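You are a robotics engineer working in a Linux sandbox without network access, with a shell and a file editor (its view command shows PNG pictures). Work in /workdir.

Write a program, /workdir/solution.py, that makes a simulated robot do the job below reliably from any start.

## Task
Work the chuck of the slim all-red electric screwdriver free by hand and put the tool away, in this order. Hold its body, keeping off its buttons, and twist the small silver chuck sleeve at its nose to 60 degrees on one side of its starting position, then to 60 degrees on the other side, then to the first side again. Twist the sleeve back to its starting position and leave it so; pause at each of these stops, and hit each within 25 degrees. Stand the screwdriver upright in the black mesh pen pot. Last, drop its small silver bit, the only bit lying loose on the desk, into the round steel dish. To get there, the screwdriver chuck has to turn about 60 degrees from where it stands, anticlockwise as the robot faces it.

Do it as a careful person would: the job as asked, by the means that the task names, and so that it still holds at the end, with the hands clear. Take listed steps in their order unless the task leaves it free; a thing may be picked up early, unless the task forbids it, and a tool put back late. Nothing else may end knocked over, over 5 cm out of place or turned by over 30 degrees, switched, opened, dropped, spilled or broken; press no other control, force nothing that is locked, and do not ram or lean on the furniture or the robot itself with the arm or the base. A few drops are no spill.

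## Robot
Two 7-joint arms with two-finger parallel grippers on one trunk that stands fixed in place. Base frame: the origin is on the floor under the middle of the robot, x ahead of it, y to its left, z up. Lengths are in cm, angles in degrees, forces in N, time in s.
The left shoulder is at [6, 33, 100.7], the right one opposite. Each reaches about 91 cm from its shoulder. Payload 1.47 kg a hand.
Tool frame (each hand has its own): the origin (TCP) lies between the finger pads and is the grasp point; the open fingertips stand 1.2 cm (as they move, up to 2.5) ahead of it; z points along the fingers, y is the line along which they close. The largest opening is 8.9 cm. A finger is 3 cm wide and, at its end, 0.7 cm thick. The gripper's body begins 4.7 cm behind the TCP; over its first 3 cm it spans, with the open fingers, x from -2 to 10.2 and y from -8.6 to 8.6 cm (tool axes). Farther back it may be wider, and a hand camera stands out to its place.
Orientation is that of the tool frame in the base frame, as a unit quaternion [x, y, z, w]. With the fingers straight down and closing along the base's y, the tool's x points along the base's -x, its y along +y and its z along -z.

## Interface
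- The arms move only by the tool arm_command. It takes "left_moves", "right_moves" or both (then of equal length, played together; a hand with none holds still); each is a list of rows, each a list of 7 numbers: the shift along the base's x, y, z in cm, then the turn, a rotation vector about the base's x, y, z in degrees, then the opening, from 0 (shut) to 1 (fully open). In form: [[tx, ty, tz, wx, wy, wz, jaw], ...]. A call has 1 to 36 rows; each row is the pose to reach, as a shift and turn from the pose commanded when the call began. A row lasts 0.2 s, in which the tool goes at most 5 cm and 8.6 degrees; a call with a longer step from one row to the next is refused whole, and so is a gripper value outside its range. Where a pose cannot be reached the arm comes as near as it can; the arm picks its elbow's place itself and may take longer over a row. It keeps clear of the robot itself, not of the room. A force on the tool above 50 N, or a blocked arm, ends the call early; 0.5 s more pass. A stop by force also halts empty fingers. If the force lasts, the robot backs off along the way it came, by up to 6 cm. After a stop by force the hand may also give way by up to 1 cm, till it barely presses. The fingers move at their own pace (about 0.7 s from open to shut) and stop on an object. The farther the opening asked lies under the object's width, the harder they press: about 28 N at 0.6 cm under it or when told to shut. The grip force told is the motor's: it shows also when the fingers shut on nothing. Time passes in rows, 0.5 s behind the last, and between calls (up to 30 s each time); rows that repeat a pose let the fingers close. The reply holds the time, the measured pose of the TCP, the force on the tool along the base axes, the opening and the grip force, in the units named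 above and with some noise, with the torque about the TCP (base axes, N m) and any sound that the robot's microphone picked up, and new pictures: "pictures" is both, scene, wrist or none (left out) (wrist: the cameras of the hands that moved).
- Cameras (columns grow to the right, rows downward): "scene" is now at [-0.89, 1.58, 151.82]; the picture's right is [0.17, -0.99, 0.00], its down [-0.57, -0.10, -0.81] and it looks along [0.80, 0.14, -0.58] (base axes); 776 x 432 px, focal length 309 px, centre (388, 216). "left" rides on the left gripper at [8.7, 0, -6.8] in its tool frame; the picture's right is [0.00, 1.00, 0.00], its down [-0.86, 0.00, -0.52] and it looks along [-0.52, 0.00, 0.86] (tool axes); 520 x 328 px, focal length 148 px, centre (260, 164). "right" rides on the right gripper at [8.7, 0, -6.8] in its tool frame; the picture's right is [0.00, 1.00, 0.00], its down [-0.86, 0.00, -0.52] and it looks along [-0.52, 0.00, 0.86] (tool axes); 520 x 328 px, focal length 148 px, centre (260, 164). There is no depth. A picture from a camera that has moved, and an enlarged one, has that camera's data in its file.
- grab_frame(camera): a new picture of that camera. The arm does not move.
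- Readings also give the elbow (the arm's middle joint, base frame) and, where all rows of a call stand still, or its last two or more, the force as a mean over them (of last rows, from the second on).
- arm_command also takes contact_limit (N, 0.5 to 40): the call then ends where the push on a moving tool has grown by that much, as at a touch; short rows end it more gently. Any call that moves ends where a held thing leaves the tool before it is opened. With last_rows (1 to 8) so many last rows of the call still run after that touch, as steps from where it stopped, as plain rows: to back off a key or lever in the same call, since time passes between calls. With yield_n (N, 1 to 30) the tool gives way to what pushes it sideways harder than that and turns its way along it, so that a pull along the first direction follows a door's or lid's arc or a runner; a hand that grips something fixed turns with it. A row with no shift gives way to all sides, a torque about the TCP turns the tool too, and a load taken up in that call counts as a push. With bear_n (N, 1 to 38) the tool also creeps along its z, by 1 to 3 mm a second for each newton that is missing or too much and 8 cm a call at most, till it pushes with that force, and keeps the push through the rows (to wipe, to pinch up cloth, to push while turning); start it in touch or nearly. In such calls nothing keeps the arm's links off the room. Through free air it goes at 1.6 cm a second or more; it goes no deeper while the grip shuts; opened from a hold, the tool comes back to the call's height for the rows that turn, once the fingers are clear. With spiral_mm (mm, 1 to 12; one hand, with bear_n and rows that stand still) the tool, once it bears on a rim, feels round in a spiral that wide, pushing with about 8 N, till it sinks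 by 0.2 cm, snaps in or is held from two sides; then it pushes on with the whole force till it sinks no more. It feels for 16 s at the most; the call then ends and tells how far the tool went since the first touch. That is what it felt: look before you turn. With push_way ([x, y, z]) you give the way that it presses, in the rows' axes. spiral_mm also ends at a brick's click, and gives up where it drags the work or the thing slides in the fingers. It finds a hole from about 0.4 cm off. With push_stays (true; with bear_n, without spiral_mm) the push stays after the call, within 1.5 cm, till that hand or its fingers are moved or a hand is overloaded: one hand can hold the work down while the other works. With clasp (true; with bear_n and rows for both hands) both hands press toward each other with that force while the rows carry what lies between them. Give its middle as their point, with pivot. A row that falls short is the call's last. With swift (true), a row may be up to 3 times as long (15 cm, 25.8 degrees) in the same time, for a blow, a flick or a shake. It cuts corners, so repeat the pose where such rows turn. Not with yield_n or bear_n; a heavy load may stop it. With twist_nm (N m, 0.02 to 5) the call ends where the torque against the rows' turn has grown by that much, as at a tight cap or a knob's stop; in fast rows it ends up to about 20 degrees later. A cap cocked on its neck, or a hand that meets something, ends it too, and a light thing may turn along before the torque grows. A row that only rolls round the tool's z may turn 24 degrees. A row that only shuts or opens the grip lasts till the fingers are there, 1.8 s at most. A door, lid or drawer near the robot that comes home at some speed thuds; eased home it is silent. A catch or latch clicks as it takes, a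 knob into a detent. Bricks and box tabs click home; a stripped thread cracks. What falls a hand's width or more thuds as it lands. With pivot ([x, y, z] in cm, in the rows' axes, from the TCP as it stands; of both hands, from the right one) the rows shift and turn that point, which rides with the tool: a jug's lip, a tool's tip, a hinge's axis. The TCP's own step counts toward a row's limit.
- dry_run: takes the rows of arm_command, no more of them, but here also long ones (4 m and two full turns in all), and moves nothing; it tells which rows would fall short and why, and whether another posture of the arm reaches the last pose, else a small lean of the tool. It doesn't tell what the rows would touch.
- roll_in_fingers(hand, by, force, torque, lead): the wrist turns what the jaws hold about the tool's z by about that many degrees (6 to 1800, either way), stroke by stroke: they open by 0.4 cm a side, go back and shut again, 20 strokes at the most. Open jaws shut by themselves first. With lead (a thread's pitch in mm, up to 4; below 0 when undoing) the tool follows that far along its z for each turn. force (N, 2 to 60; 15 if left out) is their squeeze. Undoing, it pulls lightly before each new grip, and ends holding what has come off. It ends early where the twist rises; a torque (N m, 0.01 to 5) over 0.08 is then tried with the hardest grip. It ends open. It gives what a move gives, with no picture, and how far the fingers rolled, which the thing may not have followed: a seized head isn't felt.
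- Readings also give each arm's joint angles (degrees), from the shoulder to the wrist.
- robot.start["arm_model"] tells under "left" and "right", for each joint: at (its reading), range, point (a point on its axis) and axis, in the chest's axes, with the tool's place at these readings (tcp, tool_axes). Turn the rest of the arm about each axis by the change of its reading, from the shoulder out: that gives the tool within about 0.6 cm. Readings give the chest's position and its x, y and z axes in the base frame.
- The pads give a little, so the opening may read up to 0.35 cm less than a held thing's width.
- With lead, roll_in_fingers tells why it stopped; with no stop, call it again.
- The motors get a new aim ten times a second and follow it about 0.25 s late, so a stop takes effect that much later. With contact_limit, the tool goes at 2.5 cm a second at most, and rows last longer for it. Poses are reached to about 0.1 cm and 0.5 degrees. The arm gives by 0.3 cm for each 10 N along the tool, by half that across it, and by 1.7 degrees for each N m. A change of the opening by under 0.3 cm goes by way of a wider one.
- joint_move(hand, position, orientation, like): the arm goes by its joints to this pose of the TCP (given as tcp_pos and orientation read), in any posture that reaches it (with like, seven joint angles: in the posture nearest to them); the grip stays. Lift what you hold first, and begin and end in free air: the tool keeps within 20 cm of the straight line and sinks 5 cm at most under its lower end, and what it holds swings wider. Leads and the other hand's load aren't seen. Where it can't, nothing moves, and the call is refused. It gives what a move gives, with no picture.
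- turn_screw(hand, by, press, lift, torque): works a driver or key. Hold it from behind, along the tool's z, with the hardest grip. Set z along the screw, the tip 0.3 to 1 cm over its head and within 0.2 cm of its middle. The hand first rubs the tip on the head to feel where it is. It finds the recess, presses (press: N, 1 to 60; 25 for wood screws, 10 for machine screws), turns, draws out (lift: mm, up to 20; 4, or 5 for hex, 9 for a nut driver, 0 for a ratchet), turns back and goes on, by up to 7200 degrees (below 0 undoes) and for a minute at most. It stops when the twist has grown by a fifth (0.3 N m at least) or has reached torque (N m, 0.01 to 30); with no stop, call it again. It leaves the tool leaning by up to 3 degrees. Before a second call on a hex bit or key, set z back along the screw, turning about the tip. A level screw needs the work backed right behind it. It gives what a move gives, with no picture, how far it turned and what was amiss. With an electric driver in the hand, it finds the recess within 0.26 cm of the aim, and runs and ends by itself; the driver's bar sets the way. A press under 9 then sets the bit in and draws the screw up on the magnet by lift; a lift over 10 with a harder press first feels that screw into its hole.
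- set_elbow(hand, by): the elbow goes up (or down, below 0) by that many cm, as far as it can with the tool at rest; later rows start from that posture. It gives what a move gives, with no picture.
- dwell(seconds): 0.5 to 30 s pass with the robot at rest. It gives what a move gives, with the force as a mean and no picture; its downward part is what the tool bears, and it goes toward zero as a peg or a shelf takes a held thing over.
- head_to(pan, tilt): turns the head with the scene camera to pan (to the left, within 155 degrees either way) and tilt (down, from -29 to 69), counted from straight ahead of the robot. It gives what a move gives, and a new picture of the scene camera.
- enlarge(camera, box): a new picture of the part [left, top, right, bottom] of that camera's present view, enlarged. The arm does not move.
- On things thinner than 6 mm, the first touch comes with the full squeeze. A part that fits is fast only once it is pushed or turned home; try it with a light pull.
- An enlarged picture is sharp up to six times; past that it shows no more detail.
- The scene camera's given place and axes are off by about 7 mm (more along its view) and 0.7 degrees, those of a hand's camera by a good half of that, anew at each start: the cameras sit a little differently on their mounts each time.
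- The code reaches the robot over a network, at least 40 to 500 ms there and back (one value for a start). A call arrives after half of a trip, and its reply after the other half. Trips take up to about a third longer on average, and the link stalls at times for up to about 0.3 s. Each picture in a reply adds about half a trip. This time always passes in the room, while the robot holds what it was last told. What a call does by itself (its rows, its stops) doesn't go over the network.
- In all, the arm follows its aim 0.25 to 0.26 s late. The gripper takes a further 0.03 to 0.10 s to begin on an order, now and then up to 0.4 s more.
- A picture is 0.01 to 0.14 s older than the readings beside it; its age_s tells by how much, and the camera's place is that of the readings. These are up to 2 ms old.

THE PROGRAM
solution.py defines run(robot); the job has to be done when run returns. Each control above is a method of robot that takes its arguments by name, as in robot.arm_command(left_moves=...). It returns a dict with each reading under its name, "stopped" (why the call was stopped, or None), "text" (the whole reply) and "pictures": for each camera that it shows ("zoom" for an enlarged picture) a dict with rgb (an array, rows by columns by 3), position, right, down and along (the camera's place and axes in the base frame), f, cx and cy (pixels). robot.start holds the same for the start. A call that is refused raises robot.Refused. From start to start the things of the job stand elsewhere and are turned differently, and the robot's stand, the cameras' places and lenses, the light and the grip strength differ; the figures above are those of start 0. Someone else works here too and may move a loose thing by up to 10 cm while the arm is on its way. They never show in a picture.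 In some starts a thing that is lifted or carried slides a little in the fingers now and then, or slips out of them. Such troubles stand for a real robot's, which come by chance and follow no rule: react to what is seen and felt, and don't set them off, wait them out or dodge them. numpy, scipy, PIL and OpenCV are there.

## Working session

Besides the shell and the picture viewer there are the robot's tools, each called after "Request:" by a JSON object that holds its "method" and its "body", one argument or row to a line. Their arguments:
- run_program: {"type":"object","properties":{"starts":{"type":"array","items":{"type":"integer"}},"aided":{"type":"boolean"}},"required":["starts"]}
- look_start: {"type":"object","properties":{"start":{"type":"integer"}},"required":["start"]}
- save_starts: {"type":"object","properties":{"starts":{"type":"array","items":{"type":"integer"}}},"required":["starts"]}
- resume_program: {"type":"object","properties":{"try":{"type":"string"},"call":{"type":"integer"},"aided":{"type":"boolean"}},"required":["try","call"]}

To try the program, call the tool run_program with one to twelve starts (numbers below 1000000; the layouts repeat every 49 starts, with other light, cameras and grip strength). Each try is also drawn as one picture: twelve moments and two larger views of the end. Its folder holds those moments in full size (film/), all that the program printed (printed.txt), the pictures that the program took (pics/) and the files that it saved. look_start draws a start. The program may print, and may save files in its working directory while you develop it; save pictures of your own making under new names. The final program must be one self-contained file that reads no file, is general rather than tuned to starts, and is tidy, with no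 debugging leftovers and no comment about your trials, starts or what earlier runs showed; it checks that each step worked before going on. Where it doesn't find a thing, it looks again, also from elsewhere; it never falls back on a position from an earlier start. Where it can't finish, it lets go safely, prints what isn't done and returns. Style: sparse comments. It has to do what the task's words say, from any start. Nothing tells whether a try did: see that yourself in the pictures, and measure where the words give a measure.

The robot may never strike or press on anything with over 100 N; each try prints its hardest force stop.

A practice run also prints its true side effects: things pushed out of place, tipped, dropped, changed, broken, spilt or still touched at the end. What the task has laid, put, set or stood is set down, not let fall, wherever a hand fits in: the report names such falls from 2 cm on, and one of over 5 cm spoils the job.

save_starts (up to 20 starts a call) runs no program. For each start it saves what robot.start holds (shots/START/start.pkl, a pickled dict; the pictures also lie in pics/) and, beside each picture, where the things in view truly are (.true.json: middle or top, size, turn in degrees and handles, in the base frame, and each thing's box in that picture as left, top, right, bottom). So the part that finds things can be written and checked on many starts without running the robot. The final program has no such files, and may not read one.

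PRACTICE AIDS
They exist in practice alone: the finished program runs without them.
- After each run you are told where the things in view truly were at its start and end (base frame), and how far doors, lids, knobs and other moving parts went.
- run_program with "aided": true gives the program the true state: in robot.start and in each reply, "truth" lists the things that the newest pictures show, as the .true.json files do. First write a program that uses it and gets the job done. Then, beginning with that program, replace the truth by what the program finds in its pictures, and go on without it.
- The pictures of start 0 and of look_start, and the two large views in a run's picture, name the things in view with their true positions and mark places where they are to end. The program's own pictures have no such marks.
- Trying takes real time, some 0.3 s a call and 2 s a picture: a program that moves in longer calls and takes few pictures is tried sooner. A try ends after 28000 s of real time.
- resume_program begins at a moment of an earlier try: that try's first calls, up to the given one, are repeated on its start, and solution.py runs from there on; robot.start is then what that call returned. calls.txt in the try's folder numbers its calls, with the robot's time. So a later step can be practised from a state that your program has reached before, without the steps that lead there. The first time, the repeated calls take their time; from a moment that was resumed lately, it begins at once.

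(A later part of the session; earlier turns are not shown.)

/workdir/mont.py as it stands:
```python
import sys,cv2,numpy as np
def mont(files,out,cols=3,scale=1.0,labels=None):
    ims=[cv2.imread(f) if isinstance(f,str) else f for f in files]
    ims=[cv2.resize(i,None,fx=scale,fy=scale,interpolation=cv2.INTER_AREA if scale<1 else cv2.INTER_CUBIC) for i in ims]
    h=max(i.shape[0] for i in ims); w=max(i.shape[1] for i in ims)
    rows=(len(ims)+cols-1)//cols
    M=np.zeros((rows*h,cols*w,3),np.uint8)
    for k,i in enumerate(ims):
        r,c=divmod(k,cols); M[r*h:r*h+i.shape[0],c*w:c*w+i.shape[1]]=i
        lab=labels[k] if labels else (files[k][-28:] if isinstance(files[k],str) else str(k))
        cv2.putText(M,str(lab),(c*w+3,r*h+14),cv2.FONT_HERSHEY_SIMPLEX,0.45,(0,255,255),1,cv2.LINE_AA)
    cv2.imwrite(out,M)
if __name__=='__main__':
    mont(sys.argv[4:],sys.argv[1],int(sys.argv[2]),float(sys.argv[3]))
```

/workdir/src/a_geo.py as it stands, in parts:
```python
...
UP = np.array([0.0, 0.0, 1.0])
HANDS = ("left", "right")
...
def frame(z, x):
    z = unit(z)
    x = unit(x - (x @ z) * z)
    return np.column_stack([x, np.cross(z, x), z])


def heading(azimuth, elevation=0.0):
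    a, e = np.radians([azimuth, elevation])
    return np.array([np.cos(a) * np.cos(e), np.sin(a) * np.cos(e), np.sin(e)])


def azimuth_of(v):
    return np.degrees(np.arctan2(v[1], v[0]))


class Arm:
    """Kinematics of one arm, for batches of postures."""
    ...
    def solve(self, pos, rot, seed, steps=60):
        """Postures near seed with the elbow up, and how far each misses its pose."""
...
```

Request:
{"method": "run_program", "body": {
  "starts": [0]
}}

```text
start 0: the program ran to its end; ended at 110 s after 64 calls; force stops 0; side effects: none; picture: runs/006_start0/film.png
truly, at the start (base frame, cm): red electric screwdriver middle [66.1, 2.0, 75.9], turned -159.0 degrees; pen pot top [72.8, -17.4, 75.4], turned -84.0 degrees; dish top [67.5, 31.9, 76.4], turned -133.0 degrees; pen pot middle [72.8, -17.4, 79.9], turned -84.0 degrees; steel parts dish middle [67.5, 31.9, 77.1], turned -133.0 degrees
truly, at the end (base frame, cm): red electric screwdriver middle [66.1, 2.0, 75.9], turned -159.0 degrees; pen pot top [72.8, -17.4, 75.4], turned -84.0 degrees; dish top [67.5, 31.9, 76.4], turned -133.0 degrees; steel parts dish middle [67.5, 31.9, 77.1], turned -133.0 degrees
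truly, parts that move: screwdriver chuck turns from 0 (shut) to 360 (open) degrees: 0 at the start, 0 to 0 on the way, 0 at the end
58.  -12.   75.5] [58.13, -11.99, 77.94] F [-1.1, 0.5, 0.2] M [0.03, 0.03, 0.0] w 1.8 [66.8, 35.5, -35.2, 126.0, 53.3, 0.1, -12.3] stopped in row 7 (right hand): the force on the tool changed by as much as was asked; the commanded pose now lies on the row's line, as far along as the tool got
   dwell [58.13, -11.99, 77.94] [0.1, 0.6, 0.3] [0.0, -0.02, 0.01] 1.8
85.8 [ 58 -12  79] [57.95, -12.1, 78.95] F [0.2, 1.3, -0.5] M [0.01, 0.01, 0.02] w 1.8 [69.2, 34.1, -38.3, 126.8, 52.0, 2.3, -11.3] None
87.9 [ 58.  -12.   78.6] [58.15, -11.93, 78.64] F [0.5, -0.2, 0.7] M [0.04, -0.02, -0.02] w 4.0 [50.8, 32.9, -14.8, 129.7, 51.5, -21.4, -13.6] None
TILT 40 JAW 0.45 [ 0.64278761  0.         -0.76604444]
90.3 [ 58.  -12.   75.5] [58.05, -11.94, 77.83] F [0.4, 1.0, 0.3] M [-0.01, -0.02, 0.01] w 4.0 [50.3, 34.2, -14.0, 129.4, 51.0, -22.3, -12.9] stopped in row 8 (right hand): the force on the tool changed by as much as was asked; the commanded pose now lies on the row's line, as far along as the tool got
   dwell [58.05, -11.92, 77.83] [-0.7, -0.4, 0.5] [-0.02, 0.0, -0.02] 4.0
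92.5 [ 58 -12  79] [57.91, -11.99, 78.93] F [-0.8, 0.8, 0.2] M [-0.01, 0.02, 0.0] w 4.0 [51.6, 32.2, -15.4, 130.1, 52.1, -20.9, -14.1] None
94.3 [ 58.  -12.   78.6] [58.06, -12.09, 78.61] F [-0.6, 0.4, 0.9] M [-0.01, 0.0, 0.02] w 1.78 [51.8, 33.0, -15.7, 129.7, 52.2, -21.1, -14.1] None
TILT 40 JAW 0.2 [ 0.64278761  0.         -0.76604444]
96.4 [ 58.  -12.   75.5] [58.08, -12.04, 77.9] F [-0.2, -0.6, 1.2] M [0.03, 0.03, 0.03] w 1.78 [50.2, 34.0, -14.1, 129.5, 50.8, -22.2, -12.9] stopped in row 7 (right hand): the force on the tool changed by as much as was asked; the commanded pose now lies on the row's line, as far along as the tool got
   dwell [58.08, -12.04, 77.9] [0.0, 0.2, -0.5] [0.03, -0.02, 0.0] 1.78
98.7 [ 58 -12  79] [57.9, -12.0, 78.98] F [-0.6, 0.0, -1.0] M [0.01, 0.02, 0.02] w 1.78 [53.0, 32.4, -16.6, 129.9, 53.2, -20.6, -14.8] None
100.6 [50 -5 95] [50.17, -5.01, 95.14] F [0.0, 0.0, -0.9] M [0.01, 0.0, -0.01] w 1.78 [95.6, 29.9, -75.3, 105.0, 31.1, 69.5, 10.5] None
103.9 [50 -5 95] [49.95, -4.91, 94.85] F [-0.3, -0.8, 0.3] M [0.03, 0.05, 0.02] w 1.78 [85.4, 19.4, -59.1, 106.1, 18.0, 65.0, -70.1] None
105.4 [ 45  35 105] [44.9, 35.02, 105.08] F [0.6, -0.5, -0.3] M [-0.02, 0.0, -0.02] w 8.88 [30.7, -20.1, -28.6, 120.7, -9.5, 77.4, -174.3] None
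108.7 [ 40   0 125] [40.06, 0.07, 124.99] F [0.7, -0.5, 0.8] M [-0.03, 0.0, -0.04] w 1.78 [103.9, -59.2, -52.2, 134.6, 44.8, 20.3, -87.6] None
```

```bash
cd /workdir; cut -c1-230 runs/006_start0/printed.txt | head -90; ls runs/006_start0/pics | grep png; python3 mont.py v/a.png 3 1 runs/006_start0/pics/0{04,08,12,16,20,24,32}_right.png runs/006_start0/pics/*zoom.png
```

```text
3.2 [ 50 -10 100] [50.04, -10.01, 100.01] F [0.3, -0.6, -0.5] M [0.02, 0.04, -0.01] w 8.88 [76.0, 6.6, -50.7, 106.3, 5.3, 69.8, -66.6] None
6.7 [ 58 -12  85] [57.85, -11.92, 84.95] F [-1.0, -0.7, -0.3] M [-0.02, 0.03, 0.02] w 8.88 [69.1, 38.6, -56.4, 102.8, 37.1, 59.1, -1.5] None
8.8 [ 58.  -12.   78.2] [58.1, -11.88, 78.28] F [0.3, 0.4, -0.2] M [-0.04, 0.01, 0.0] w 8.88 [65.4, 45.1, -50.8, 103.7, 43.4, 52.7, -5.0] None
JAW 1
12.7 [ 58.  -12.   75.5] [58.06, -12.1, 76.25] F [0.5, -0.5, 0.7] M [0.03, -0.01, -0.01] w 8.88 [63.6, 46.8, -48.6, 103.5, 44.6, 51.2, -6.4] stopped in row 16 (right hand): the force on the tool changed by as much as was asked; th
time: 12.7
left_tcp_pos: [41.73, 20.04, 108.2]
left_orientation: [0.0, 1.0, 0.0, 0.0]
left_force: [-0.3, 0.1, 0.4]
left_moment: [0.0, 0.0, -0.01]
left_width: 8.88
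left_gripper_force: 0.1
left_joint angles: [37.8, -19.8, -14.6, 117.2, -5.0, 82.0, -155.3]
left_elbow: [2.49, 37.29, 130.5]
right_tcp_pos: [58.06, -12.1, 76.25]
right_orientation: [1.0, 0.004, -0.002, 0.001]
right_force: [0.5, -0.5, 0.7]
right_moment: [0.03, -0.01, -0.01]
right_width: 8.88
right_gripper_force: 0.1
right_joint angles: [63.6, 46.8, -48.6, 103.5, 44.6, 51.2, -6.4]
right_elbow: [20.15, -13.29, 118.16]
right joints allow a turn about the tool's z of: [190.0, -230.0]
chest position: [-0.0, 0.0, 100.69]
chest axes: [[1.0, 0.0, 0.0], [0.0, 1.0, 0.0], [0.0, 0.0, 1.0]]
head pan, tilt: [9.6, 35.6]
stopped in row 16 (right hand): the force on the tool changed by as much as was asked; the commanded pose now lies on the row's line, as far along as the tool got
   dwell [58.07, -12.09, 76.25] [0.1, -0.7, 0.2] 8.88
15.0 [ 58 -12  79] [58.05, -12.04, 78.92] F [0.9, -0.2, -0.8] M [0.0, -0.01, -0.01] w 8.88 [65.0, 43.7, -50.6, 104.0, 42.3, 53.0, -4.6] None
16.9 [ 58.  -12.   78.2] [58.03, -11.98, 78.23] F [-0.2, -0.4, 0.5] M [0.02, -0.02, -0.01] w 5.29 [64.5, 44.7, -49.9, 103.4, 42.2, 53.0, -4.7] None
JAW 0.6
19.5 [ 58.  -12.   75.5] [57.9, -12.0, 77.25] F [-0.7, 0.2, 0.1] M [0.01, 0.03, 0.01] w 5.29 [64.1, 45.4, -49.0, 103.8, 42.9, 51.8, -5.1] stopped in row 9 (right hand): the force on the tool changed by as much as was asked; the co
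   dwell [57.88, -11.9, 77.26] [0.6, 0.2, -0.7] 5.29
21.7 [ 58 -12  79] [57.95, -12.03, 78.99] F [-0.2, -0.3, -0.6] M [-0.04, 0.0, 0.01] w 5.29 [64.5, 43.4, -50.1, 103.8, 41.6, 53.4, -4.1] None
23.5 [ 58.  -12.   78.2] [58.08, -12.09, 78.25] F [0.0, -0.4, -0.3] M [-0.01, -0.01, -0.01] w 3.6 [64.0, 44.0, -49.3, 104.1, 42.3, 52.0, -5.1] None
JAW 0.4
25.8 [ 58.  -12.   75.5] [58.03, -12.03, 77.44] F [0.5, 0.0, 0.0] M [0.02, 0.01, -0.05] w 3.6 [63.8, 44.8, -48.6, 104.0, 42.5, 51.2, -4.9] stopped in row 8 (right hand): the force on the tool changed by as much as was asked; the c
   dwell [58.03, -12.03, 77.44] [-0.1, 0.9, 0.8] 3.6
28.0 [ 58 -12  79] [57.96, -12.06, 78.99] F [0.0, -0.5, -0.5] M [-0.02, -0.02, -0.02] w 3.6 [64.3, 43.1, -49.7, 104.0, 41.1, 52.9, -4.0] None
29.9 [ 58.  -12.   78.2] [58.03, -11.97, 78.24] F [0.3, -0.1, -0.4] M [-0.03, -0.05, -0.01] w 2.68 [63.7, 44.0, -48.9, 103.7, 41.6, 52.3, -4.2] None
JAW 0.3
32.0 [ 58.  -12.   75.5] [58.06, -11.99, 77.51] F [-0.1, 0.2, 0.3] M [-0.01, 0.02, 0.0] w 2.68 [63.2, 44.7, -48.1, 103.6, 42.1, 51.6, -4.4] stopped in row 7 (right hand): the force on the tool changed by as much as was asked; the 
   dwell [58.07, -11.99, 77.51] [0.0, 0.6, -1.1] 2.68
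34.2 [ 58 -12  79] [57.97, -12.17, 78.99] F [0.9, 0.2, 0.5] M [-0.03, -0.01, 0.0] w 2.68 [64.6, 42.8, -49.5, 104.6, 40.4, 51.9, -4.0] None
36.1 [ 58.  -12.   78.2] [58.08, -11.85, 78.18] F [0.7, -0.2, 0.1] M [-0.02, -0.01, 0.01] w 1.78 [63.4, 43.9, -48.4, 103.5, 41.2, 52.2, -3.8] None
JAW 0.2
38.2 [ 58.  -12.   75.5] [57.98, -11.9, 77.53] F [-0.7, 0.2, 0.9] M [-0.04, 0.0, 0.0] w 1.78 [63.1, 44.3, -47.7, 103.8, 41.6, 51.4, -4.1] stopped in row 7 (right hand): the force on the tool changed by as much as was asked; the co
   dwell [57.99, -11.89, 77.53] [-0.2, -0.3, -0.2] 1.78
40.4 [ 58 -12  79] [57.95, -11.94, 78.97] F [0.5, 0.2, -0.2] M [0.03, -0.02, 0.01] w 1.78 [64.0, 42.5, -48.8, 104.4, 40.3, 51.9, -3.5] None
42.3 [ 58.  -12.   78.2] [58.08, -12.08, 78.21] F [0.2, -0.4, 0.2] M [-0.02, -0.02, 0.02] w 0.77 [63.3, 43.7, -48.2, 103.6, 40.4, 52.0, -3.4] None
JAW 0.1
44.6 [ 58.  -12.   75.5] [58.06, -12.05, 77.52] F [0.0, 0.8, 0.2] M [0.02, 0.0, 0.01] w 0.77 [62.8, 44.3, -47.5, 103.7, 40.8, 51.3, -3.6] stopped in row 8 (right hand): the force on the tool changed by as much as was asked; the co
   dwell [58.07, -12.04, 77.52] [0.1, 0.7, 0.9] 0.77
46.7 [ 58 -12  79] [57.95, -12.01, 79.04] F [0.0, -0.3, 0.0] M [-0.01, 0.0, -0.02] w 0.77 [63.5, 42.0, -48.3, 104.5, 40.0, 51.8, -3.6] None
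48.7 [ 58.  -12.   78.2] [58.0, -11.91, 78.17] F [-0.1, -0.5, 0.3] M [0.0, 0.02, 0.02] w 0.38 [62.8, 43.2, -47.4, 103.8, 40.2, 51.6, -3.8] None
JAW 0.05
50.8 [ 58.  -12.   75.5] [57.98, -11.91, 77.49] F [-0.8, -0.4, 0.2] M [-0.02, -0.02, -0.01] w 0.38 [62.3, 43.8, -46.7, 103.8, 40.7, 50.9, -4.0] stopped in row 7 (right hand): the force on the tool changed by as much as was asked; 
   dwell [58.01, -12.01, 77.48] [-0.3, 0.1, -0.7] 0.38
53.0 [ 58 -12  79] [57.92, -12.01, 79.0] F [0.1, -0.3, 0.0] M [0.0, -0.02, 0.02] w 0.38 [63.5, 41.9, -48.0, 104.6, 39.4, 51.4, -2.9] None
54.9 [ 58.  -12.   78.2] [58.12, -11.96, 78.25] F [0.2, -0.4, -0.6] M [-0.01, 0.01, -0.03] w 0.0 [62.4, 43.1, -47.1, 103.6, 39.8, 51.6, -3.1] None
JAW 0
57.2 [ 58.  -12.   75.5] [58.02, -11.98, 77.45] F [-0.4, 0.7, 0.8] M [0.02, 0.02, 0.0] w 0.0 [62.0, 43.6, -46.3, 104.0, 40.3, 50.6, -3.4] stopped in row 8 (right hand): the force on the tool changed by as much as was asked; the co
   dwell [58.02, -11.98, 77.45] [-0.4, 0.4, -0.5] 0.0
59.5 [ 58 -12  79] [57.97, -11.92, 78.91] F [0.3, 1.0, -0.2] M [0.0, -0.01, -0.01] w 0.0 [63.0, 41.8, -47.4, 104.5, 39.0, 51.2, -2.7] None
61.8 [ 58.  -12.   78.6] [58.01, -12.0, 78.66] F [-1.0, 0.9, 0.0] M [-0.01, 0.02, 0.0] w 4.01 [70.8, 37.9, -47.9, 117.8, 43.4, 28.0, -4.9] None
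TILT 15 JAW 0.45 [ 0.25881905  0.         -0.96592583]
64.4 [ 58.  -12.   75.5] [58.03, -12.08, 77.74] F [0.2, -0.5, 0.9] M [-0.01, 0.02, 0.03] w 4.01 [69.5, 38.7, -46.3, 117.6, 44.4, 27.0, -5.7] stopped in row 10 (right hand): the force on the tool changed by as much as was asked; th
   dwell [58.05, -12.07, 77.74] [-0.1, 0.2, -0.2] [0.0, 0.0, 0.02] 4.01
66.5 [ 58 -12  79] [57.95, -11.95, 78.9] F [0.1, -0.8, 0.8] M [0.02, -0.02, -0.02] w 4.01 [70.5, 37.0, -47.7, 118.0, 43.2, 28.0, -5.0] None
68.4 [ 58.  -12.   78.6] [57.98, -12.06, 78.72] F [-0.3, 0.4, 0.5] M [0.02, -0.01, -0.02] w 1.8 [70.2, 37.2, -47.3, 118.0, 43.4, 27.8, -5.3] None
TILT 15 JAW 0.2 [ 0.25881905  0.         -0.96592583]
70.6 [ 58.  -12.   75.5] [58.08, -12.06, 77.82] F [0.3, -0.6, 0.3] M [-0.01, -0.03, -0.03] w 1.8 [69.2, 38.4, -46.1, 117.5, 44.0, 27.1, -5.5] stopped in row 8 (right hand): the force on the tool changed by as much as was asked; th
   dwell [58.08, -12.03, 77.82] [0.0, -0.7, -0.3] [0.02, 0.0, 0.0] 1.8
72.8 [ 58 -12  79] [57.93, -12.02, 78.97] F [-0.3, 0.6, 0.6] M [0.02, 0.03, 0.01] w 1.8 [70.7, 37.0, -47.8, 118.1, 42.5, 28.0, -4.4] None
75.0 [ 58.  -12.   78.6] [58.04, -12.06, 78.62] F [0.1, -0.4, 1.4] M [-0.02, -0.02, -0.02] w 4.01 [68.3, 34.6, -37.3, 126.3, 53.0, 1.9, -12.1] None
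TILT 30 JAW 0.45 [ 0.5        0.        -0.8660254]
77.4 [ 58.  -12.   75.5] [58.02, -11.94, 77.84] F [0.9, -0.1, 0.3] M [-0.04, -0.03, -0.01] w 4.01 [66.6, 35.3, -35.1, 125.9, 53.7, 0.7, -12.8] stopped in row 7 (right hand): the force on the tool changed by as much as was asked; t
   dwell [58.02, -11.93, 77.84] [0.2, -0.7, 0.9] [0.03, 0.0, -0.01] 4.01
79.7 [ 58 -12  79] [57.82, -12.05, 78.99] F [-1.0, 0.3, 0.0] M [0.02, 0.02, -0.02] w 4.01 [70.5, 34.5, -39.5, 126.9, 51.9, 2.5, -10.8] None
81.5 [ 58.  -12.   78.6] [58.12, -11.95, 78.63] F [-0.7, 0.2, -1.7] M [0.02, 0.0, 0.0] w 1.8 [68.8, 35.0, -37.5, 126.3, 52.7, 1.2, -11.5] None
TILT 30 JAW 0.2 [ 0.5        0.        -0.8660254]
83.7 [ 58.  -12.   75.5] [58.13, -11.99, 77.94] F [-1.1, 0.5, 0.2] M [0.03, 0.03, 0.0] w 1.8 [66.8, 35.5, -35.2, 126.0, 53.3, 0.1, -12.3] stopped in row 7 (right hand): the force on the tool changed by as much as was asked; the co
   dwell [58.13, -11.99, 77.94] [0.1, 0.6, 0.3] [0.0, -0.02, 0.01] 1.8
85.8 [ 58 -12  79] [57.95, -12.1, 78.95] F [0.2, 1.3, -0.5] M [0.01, 0.01, 0.02] w 1.8 [69.2, 34.1, -38.3, 126.8, 52.0, 2.3, -11.3] None
87.9 [ 58.  -12.   78.6] [58.15, -11.93, 78.64] F [0.5, -0.2, 0.7] M [0.04, -0.02, -0.02] w 4.0 [50.8, 32.9, -14.8, 129.7, 51.5, -21.4, -13.6] None
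TILT 40 JAW 0.45 [ 0.64278761  0.         -0.76604444]
90.3 [ 58.  -12.   75.5] [58.05, -11.94, 77.83] F [0.4, 1.0, 0.3] M [-0.01, -0.02, 0.01] w 4.0 [50.3, 34.2, -14.0, 129.4, 51.0, -22.3, -12.9] stopped in row 8 (right hand): the force on the tool changed by as much as was asked; th
   dwell [58.05, -11.92, 77.83] [-0.7, -0.4, 0.5] [-0.02, 0.0, -0.02] 4.0
92.5 [ 58 -12  79] [57.91, -11.99, 78.93] F [-0.8, 0.8, 0.2] M [-0.01, 0.02, 0.0] w 4.0 [51.6, 32.2, -15.4, 130.1, 52.1, -20.9, -14.1] None
94.3 [ 58.  -12.   78.6] [58.06, -12.09, 78.61] F [-0.6, 0.4, 0.9] M [-0.01, 0.0, 0.02] w 1.78 [51.8, 33.0, -15.7, 129.7, 52.2, -21.1, -14.1] None
000_left.png
000_right.png
000_scene.png
004_right.png
009_right.png
014_right.png
019_right.png
024_right.png
029_right.png
034_right.png
039_right.png
079_scene.png
080_zoom.png[ WARN:0@0.014] global loadsave.cpp:275 findDecoder imread_('runs/006_start0/pics/008_right.png'): can't open/read file: check file path/integrity
[ WARN:0@0.014] global loadsave.cpp:275 findDecoder imread_('runs/006_start0/pics/012_right.png'): can't open/read file: check file path/integrity
[ WARN:0@0.014] global loadsave.cpp:275 findDecoder imread_('runs/006_start0/pics/016_right.png'): can't open/read file: check file path/integrity
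[ WARN:0@0.015] global loadsave.cpp:275 findDecoder imread_('runs/006_start0/pics/020_right.png'): can't open/read file: check file path/integrity
[ WARN:0@0.019] global loadsave.cpp:275 findDecoder imread_('runs/006_start0/pics/032_right.png'): can't open/read file: check file path/integrity
Traceback (most recent call last):
  File "/workdir/mont.py", line 14, in <module>
    mont(sys.argv[4:],sys.argv[1],int(sys.argv[2]),float(sys.argv[3]))
    ~~~~^^^^^^^^^^^^^^^^^^^^^^^^^^^^^^^^^^^^^^^^^^^^^^^^^^^^^^^^^^^^^^
  File "/workdir/mont.py", line 4, in mont
    ims=[cv2.resize(i,None,fx=scale,fy=scale,interpolation=cv2.INTER_AREA if scale<1 else cv2.INTER_CUBIC) for i in ims]
         ~~~~~~~~~~^^^^^^^^^^^^^^^^^^^^^^^^^^^^^^^^^^^^^^^^^^^^^^^^^^^^^^^^^^^^^^^^^^^^^^^^^^^^^^^^^^^^^^^
cv2.error: OpenCV(4.12.0) /io/opencv/modules/imgproc/src/resize.cpp:4208: error: (-215:Assertion failed) !ssize.empty() in function 'resize'
```

View /workdir/v/a.png

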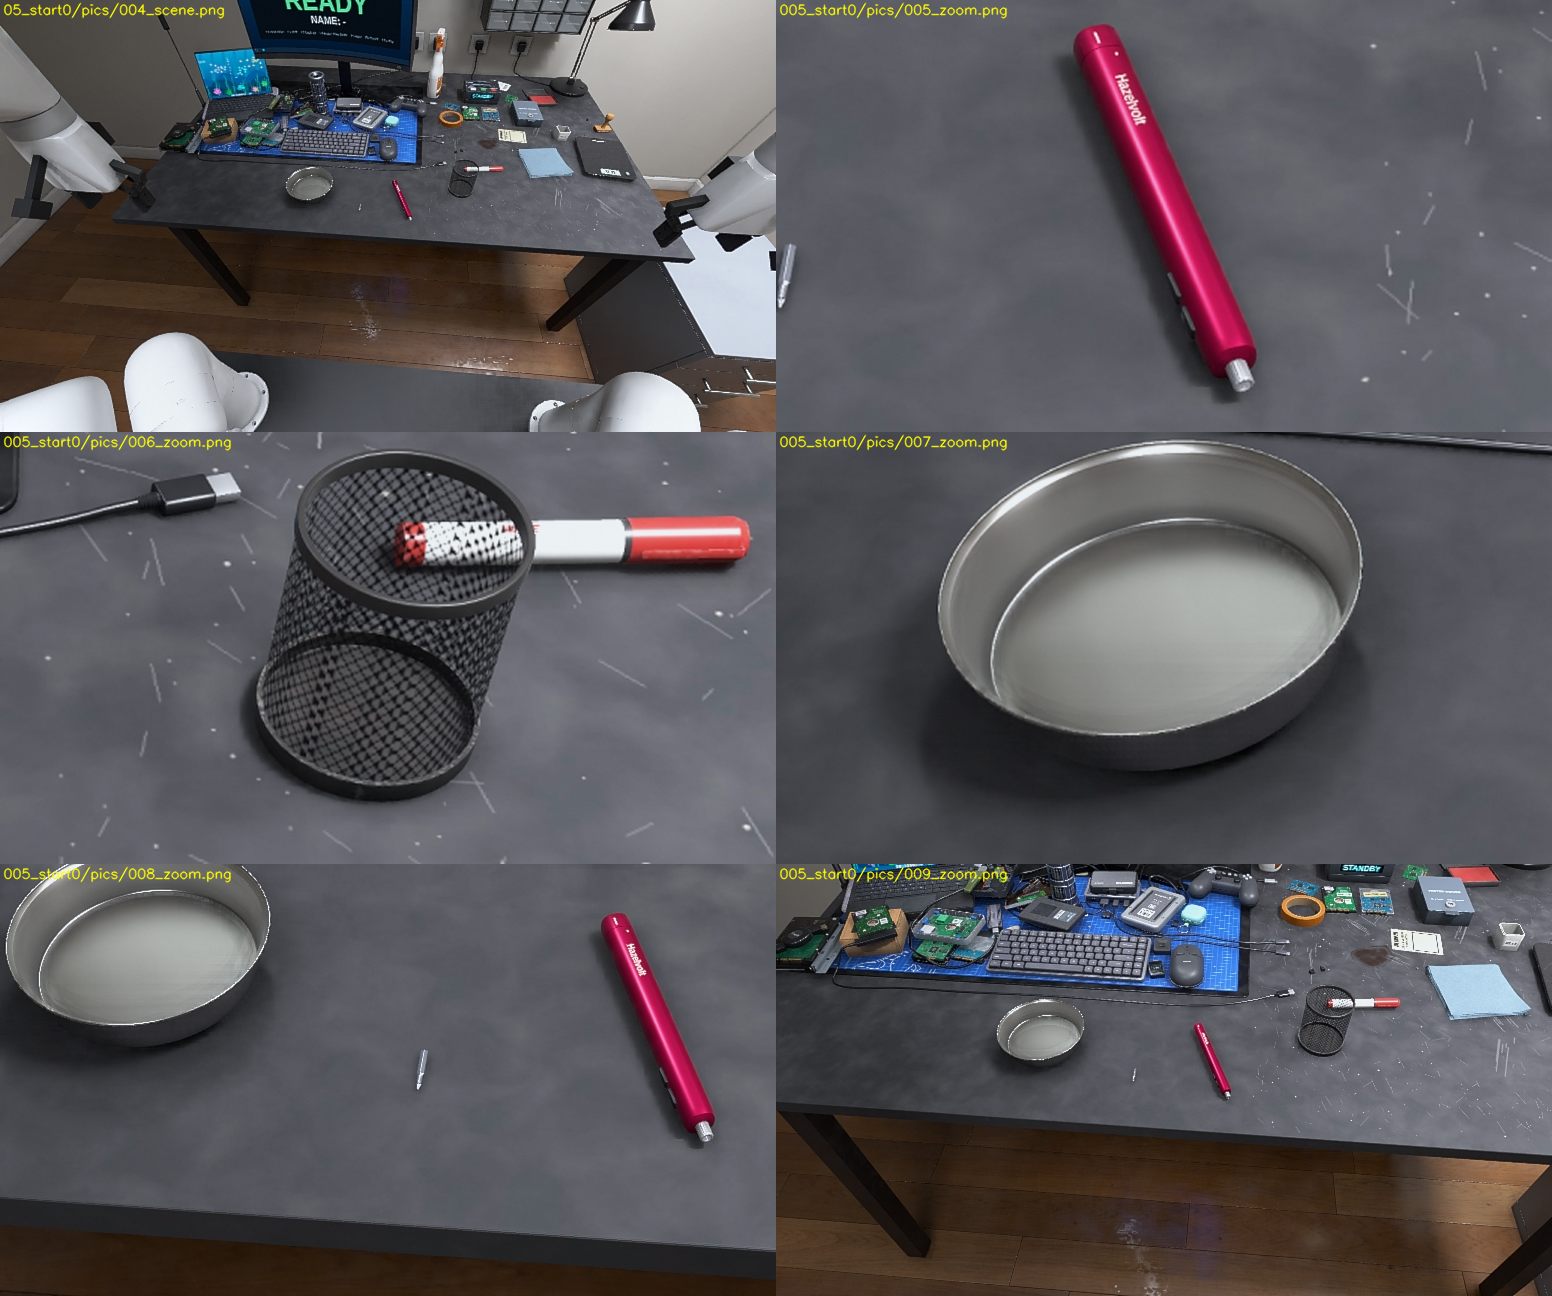

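```bash
cd /workdir; python3 mont.py v/a.png 3 1 runs/006_start0/pics/0{04,14,24,29,39}_right.png runs/006_start0/film/11*.png; python3 mont.py v/b.png 1 1 runs/006_start0/pics/080_zoom.png; python3 -c "
import cv2; print(cv2.imread('runs/006_start0/film.png').shape); import glob; print([cv2.imread(f).shape for f in glob.glob('runs/006_start0/film/*')][:2])"
```

```text
(1000, 1280, 3)
[(400, 640, 3), (400, 640, 3)]
```

View /workdir/v/a.png

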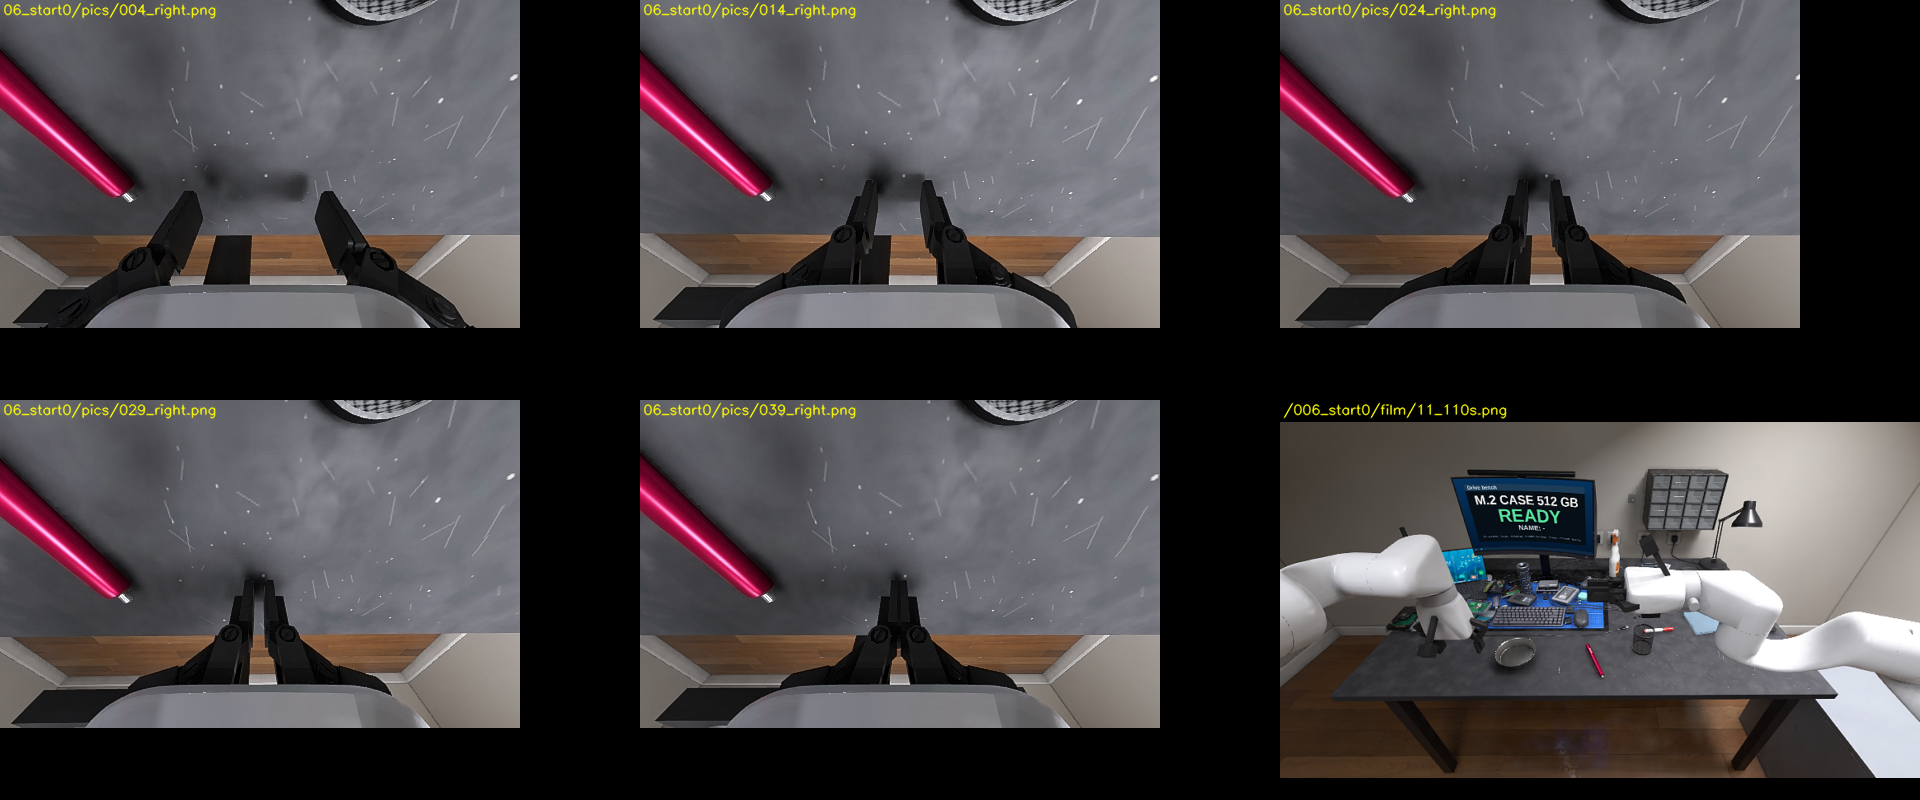

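View /workdir/v/b.png

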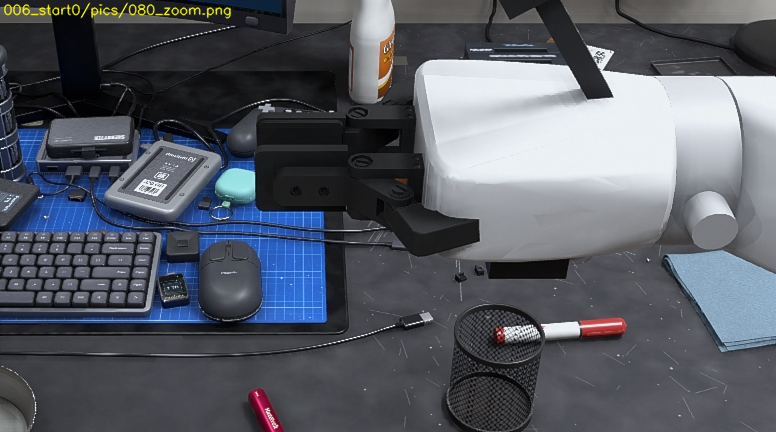

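```bash
cd /workdir; cat > src/x2.py <<'E'
import json,pickle
def run(robot):
    s=robot.start
    A={h:Arm(s['arm_model'][h],np.array(s['chest position'])) for h in HANDS}
    log=[]
    truth={}
    def note(r,tag):
        for t in r.get('truth',[]):
            if 'centre' in t: truth[t['name']]=t
        for k,p in r.get('pictures',{}).items(): log.append((tag,k,p,{h:(r.get(h+'_tcp_pos'),r.get(h+'_orientation'),r.get(h+'_width')) for h in HANDS}))
        return r
    note(s,'start')
    def jm(h,p,R,seed):
        q,e=A[h].solve(p,R,seed)
        r=robot.joint_move(hand=h,position=[float(x) for x in p],orientation=Rotation.from_matrix(R).as_quat().tolist(),like=q[0].tolist())
        print(h,r['time'],np.round(q[0],1),e,r[h+'_joint angles'],r[h+'_tcp_pos'],r['stopped'],r['text'].split('\n')[-1])
        return note(r,'jm')
    for h,sg in (('left',1),('right',-1)):
        r=jm(h,[30,sg*55,108],frame(-UP,heading(sg*-100)),[-40,-20,0,120,0,80,-100])
    for h in HANDS:
        z=note(robot.enlarge(camera=h,box=[160,160,360,286]),'fing_'+h)
        log[-1][3][h]=(r[h+'_tcp_pos'],r[h+'_orientation'],r[h+'_width'])
    c=np.array(truth['red electric screwdriver']['centre'])
    r=note(robot.head_to(pan=float(azimuth_of(c)),tilt=50),'head')
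    cam=r['pictures']['scene']
    def proj(c,p):
        d=np.array(p)-c['position']; z=d@c['along']; return c['cx']+c['f']*(d@c['right'])/z,c['cy']+c['f']*(d@c['down'])/z
    u,v=proj(cam,c)
    for du in (-100,80):
        note(robot.enlarge(camera='scene',box=[int(u+du-115),int(v-64),int(u+du+115),int(v+64)]),'tile')
    if 'fitted cross bit' not in truth:
        for du in (-50,-110):
            if 'fitted cross bit' not in truth:
                note(robot.enlarge(camera='scene',box=[int(u+du-70),int(v-45),int(u+du+70),int(v+45)]),'tile2')
    print('BIT',truth.get('fitted cross bit'))
    pickle.dump((log,truth),open('log.pkl','wb'))
E
cat src/a_geo.py src/x2.py > solution.py
```

```text
(no output)
```

Request:
{"method": "run_program", "body": {
  "starts": [47,13,12],
  "aided": true
}}

```text
start 47: the program ran to its end; ended at 11 s after 7 calls; force stops 0; side effects: none; picture: runs/007_start47/film.png
truly, at the start (base frame, cm): red electric screwdriver middle [43.4, -52.7, 75.9], turned 101.0 degrees; dish top [58.7, -41.0, 76.4], turned -176.0 degrees; steel parts dish middle [58.7, -41.0, 77.1], turned -176.0 degrees; pen pot middle [26.0, -65.9, 79.9], turned -137.0 degrees; keyboard right arrow key middle [70.2, -66.1, 77.1], slid to -0.0 (shut 0.0, open 0.3); keyboard left arrow key middle [72.9, -63.5, 77.1], slid to -0.0 (shut 0.0, open 0.3); keyboard second control key middle [74.3, -62.1, 77.1], slid to -0.0 (shut 0.0, open 0.3)
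truly, at the end (base frame, cm): red electric screwdriver middle [43.4, -52.7, 75.9], turned 101.0 degrees; screwdriver chuck middle [41.6, -44.1, 75.9], turned to 0.0 degrees (shut 0.0, open 360.0); pen pot top [26.0, -65.9, 75.4], turned -137.0 degrees; fitted cross bit middle [50.6, -50.6, 75.2], turned -135.0 degrees; dish top [58.7, -41.0, 76.4], turned -176.0 degrees; pen pot middle [26.0, -65.9, 79.9], turned -137.0 degrees
truly, parts that move: keyboard right arrow key slides from 0 (shut) to 3 (open) mm: -0 at the start, -0 to -0 on the way, -0 at the end; keyboard left arrow key slides from 0 (shut) to 3 (open) mm: -0 at the start, -0 to -0 on the way, -0 at the end; keyboard second control key slides from 0 (shut) to 3 (open) mm: -0 at the start, -0 to -0 on the way, -0 at the end; screwdriver chuck turns from 0 (shut) to 360 (open) degrees: 0 at the start, 0 to 0 on the way, 0 at the end
left 2.4 [ -41.4  -29.6   -0.8  126.    -0.4   83.7 -142.1] [2.69357272e-14] [-38.1, -29.8, -3.4, 126.1, -1.7, 83.6, -141.1] [29.88, 55.04, 107.97] None head pan, tilt: [-60.5, 59.6]
right 8.7 [ -41.4  -29.7   -0.8  126.    -0.4   83.7 -142.1] [1.09254572e-14] [-37.6, -29.8, -3.7, 126.0, -1.8, 83.7, -140.6] [30.0, -55.02, 108.01] None head pan, tilt: [-60.5, 59.6]
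BIT {'name': 'fitted cross bit', 'centre': [50.6, -50.6, 75.2], 'size': [0.5, 0.4, 2.8], 'yaw': -135.0, 'tilt': 90, 'foot_top_z': [75.0, 75.4]}

start 13: the program ran to its end; ended at 11 s after 7 calls; force stops 0; side effects: none; picture: runs/007_start13/film.png
truly, at the start (base frame, cm): red electric screwdriver middle [31.8, -7.4, 75.9], turned 135.0 degrees; pen pot top [47.5, -19.4, 75.4], turned -55.0 degrees; fitted cross bit middle [36.6, 15.0, 75.2], turned -90.0 degrees; dish top [44.2, 25.1, 76.4], turned 16.0 degrees; pen pot middle [47.5, -19.4, 79.9], turned -55.0 degrees; black adapter plug middle [59.5, -10.6, 75.4], turned -160.0 degrees; marker pen middle [57.5, -26.0, 75.9], turned -84.0 degrees; steel parts dish middle [44.2, 25.1, 77.1], turned 16.0 degrees; free grey cable end middle [72.7, -10.5, 75.3], turned 172.0 degrees; mouse menu button middle [67.5, 7.2, 78.7], slid to -0.0 (shut 0.0, open 0.1); black wireless mouse middle [64.9, 8.2, 77.2], turned -86.0 degrees; keyboard right arrow key middle [61.4, 17.8, 77.1], slid to -0.0 (shut 0.0, open 0.3); keyboard down arrow key middle [61.4, 19.7, 77.1], slid to -0.0 (shut 0.0, open 0.3); keyboard left arrow key middle [61.4, 21.6, 77.1], slid to -0.0 (shut 0.0, open 0.3); keyboard second control key middle [61.4, 23.6, 77.1], slid to -0.0 (shut 0.0, open 0.3); mouse main button middle [67.4, 9.6, 78.7], slid to -0.0 (shut 0.0, open 0.1)
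truly, at the end (base frame, cm): red electric screwdriver middle [31.8, -7.4, 75.9], turned 135.0 degrees; screwdriver chuck middle [25.6, -1.3, 75.9], turned to 0.0 degrees (shut 0.0, open 360.0); pen pot top [47.5, -19.4, 75.4], turned -55.0 degrees; dish top [44.2, 25.1, 76.4], turned 16.0 degrees; drive adapter cable middle [55.7, 38.3, 75.5]
truly, parts that move: mouse menu button slides from 0 (shut) to 1 (open) mm: -0 at the start, -0 to -0 on the way, -0 at the end; keyboard right arrow key slides from 0 (shut) to 3 (open) mm: -0 at the start, -0 to -0 on the way, -0 at the end; keyboard down arrow key slides from 0 (shut) to 3 (open) mm: -0 at the start, -0 to -0 on the way, -0 at the end; keyboard left arrow key slides from 0 (shut) to 3 (open) mm: -0 at the start, -0 to -0 on the way, -0 at the end; keyboard second control key slides from 0 (shut) to 3 (open) mm: -0 at the start, -0 to -0 on the way, -0 at the end; mouse main button slides from 0 (shut) to 1 (open) mm: -0 at the start, -0 to -0 on the way, -0 at the end; screwdriver chuck turns from 0 (shut) to 360 (open) degrees: 0 at the start, 0 to 0 on the way, 0 at the end
left 2.9 [ -41.4  -29.7   -0.8  126.    -0.4   83.7 -142.1] [2.94597266e-14] [-38.2, -29.8, -3.3, 126.0, -1.5, 83.7, -140.9] [29.98, 55.0, 108.01] None head pan, tilt: [15.2, 62.4]
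right 6.4 [ -41.4  -29.6   -0.8  126.    -0.4   83.7 -142.1] [3.33828632e-14] [-38.4, -29.7, -3.0, 125.9, -1.6, 83.8, -140.7] [29.98, -55.02, 107.99] None head pan, tilt: [15.2, 62.4]
BIT {'name': 'fitted cross bit', 'centre': [36.6, 15.0, 75.2], 'size': [0.5, 0.4, 2.8], 'yaw': -90.0, 'tilt': 90, 'foot_top_z': [75.0, 75.4]}

start 12: the program ran to its end; ended at 8 s after 7 calls; force stops 0; side effects: none; picture: runs/007_start12/film.png
truly, at the start (base frame, cm): red electric screwdriver middle [43.9, -2.8, 75.9], turned 165.0 degrees; pen pot top [57.3, -17.3, 75.4], turned -123.0 degrees; dish top [47.5, 40.3, 76.4], turned 131.0 degrees; pen pot middle [57.3, -17.3, 79.9], turned -123.0 degrees; steel parts dish middle [47.5, 40.3, 77.1], turned 131.0 degrees; black adapter plug middle [69.5, -10.6, 75.4], turned -160.0 degrees; marker pen middle [67.5, -26.0, 75.9], turned -84.0 degrees
truly, at the end (base frame, cm): red electric screwdriver middle [43.9, -2.8, 75.9], turned 165.0 degrees; screwdriver chuck middle [35.5, -0.6, 75.9], turned to 0.0 degrees (shut 0.0, open 360.0); pen pot top [57.3, -17.3, 75.4], turned -123.0 degrees; dish top [47.5, 40.3, 76.4], turned 131.0 degrees; steel parts dish middle [47.5, 40.3, 77.1], turned 131.0 degrees
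truly, parts that move: screwdriver chuck turns from 0 (shut) to 360 (open) degrees: 0 at the start, 0 to 0 on the way, 0 at the end
left 2.3 [ -41.5  -29.7   -0.8  126.    -0.4   83.7 -142.1] [3.65064159e-14] [-38.2, -29.8, -3.3, 126.1, -1.5, 83.6, -140.9] [30.0, 55.0, 107.98] None head pan, tilt: [15.5, 59.4]
right 5.6 [ -41.4  -29.7   -0.8  126.    -0.4   83.7 -142.1] [3.55891883e-14] [-38.3, -29.7, -3.3, 126.0, -1.5, 83.7, -140.7] [29.98, -55.04, 107.97] None head pan, tilt: [15.5, 59.4]
BIT {'name': 'fitted cross bit', 'centre': [46.6, 15.0, 75.2], 'size': [0.5, 0.4, 2.8], 'yaw': -90.0, 'tilt': 90, 'foot_top_z': [75.0, 75.4]}
```

```bash
cd /workdir; ls runs; ls runs/*start47; cat runs/*start47/printed.txt runs/*start13/printed.txt; cat runs/*start47/calls.txt
```

```text
002_start1
005_start0
006_start0
007_start12
007_start13
007_start47
calls.txt
film
film.png
log.pkl
pics
printed.txt
solution.py
left 2.4 [ -41.4  -29.6   -0.8  126.    -0.4   83.7 -142.1] [2.69357272e-14] [-38.1, -29.8, -3.4, 126.1, -1.7, 83.6, -141.1] [29.88, 55.04, 107.97] None head pan, tilt: [-60.5, 59.6]
right 8.7 [ -41.4  -29.7   -0.8  126.    -0.4   83.7 -142.1] [1.09254572e-14] [-37.6, -29.8, -3.7, 126.0, -1.8, 83.7, -140.6] [30.0, -55.02, 108.01] None head pan, tilt: [-60.5, 59.6]
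BIT {'name': 'fitted cross bit', 'centre': [50.6, -50.6, 75.2], 'size': [0.5, 0.4, 2.8], 'yaw': -135.0, 'tilt': 90, 'foot_top_z': [75.0, 75.4]}
left 2.9 [ -41.4  -29.7   -0.8  126.    -0.4   83.7 -142.1] [2.94597266e-14] [-38.2, -29.8, -3.3, 126.0, -1.5, 83.7, -140.9] [29.98, 55.0, 108.01] None head pan, tilt: [15.2, 62.4]
right 6.4 [ -41.4  -29.6   -0.8  126.    -0.4   83.7 -142.1] [3.33828632e-14] [-38.4, -29.7, -3.0, 125.9, -1.6, 83.8, -140.7] [29.98, -55.02, 107.99] None head pan, tilt: [15.2, 62.4]
BIT {'name': 'fitted cross bit', 'centre': [36.6, 15.0, 75.2], 'size': [0.5, 0.4, 2.8], 'yaw': -90.0, 'tilt': 90, 'foot_top_z': [75.0, 75.4]}
1 2.4 s joint_move
2 8.7 s joint_move
3 8.8 s enlarge
4 8.9 s enlarge
5 10.2 s head_to
6 10.3 s enlarge
7 10.4 s enlarge
```

```bash
cd /workdir; ls runs/007_start47/pics | grep png | tr '\n' ' '; python3 mont.py v/a.png 3 0.85 runs/007_start{47,12}/pics/{*6_scene,*7_zoom,*8_zoom}.png runs/007_start{47,12,13}/pics/*4_zoom.png
```

```text
000_left.png 000_right.png 000_scene.png 004_zoom.png 005_zoom.png 006_scene.png 007_zoom.png 008_zoom.png 
```

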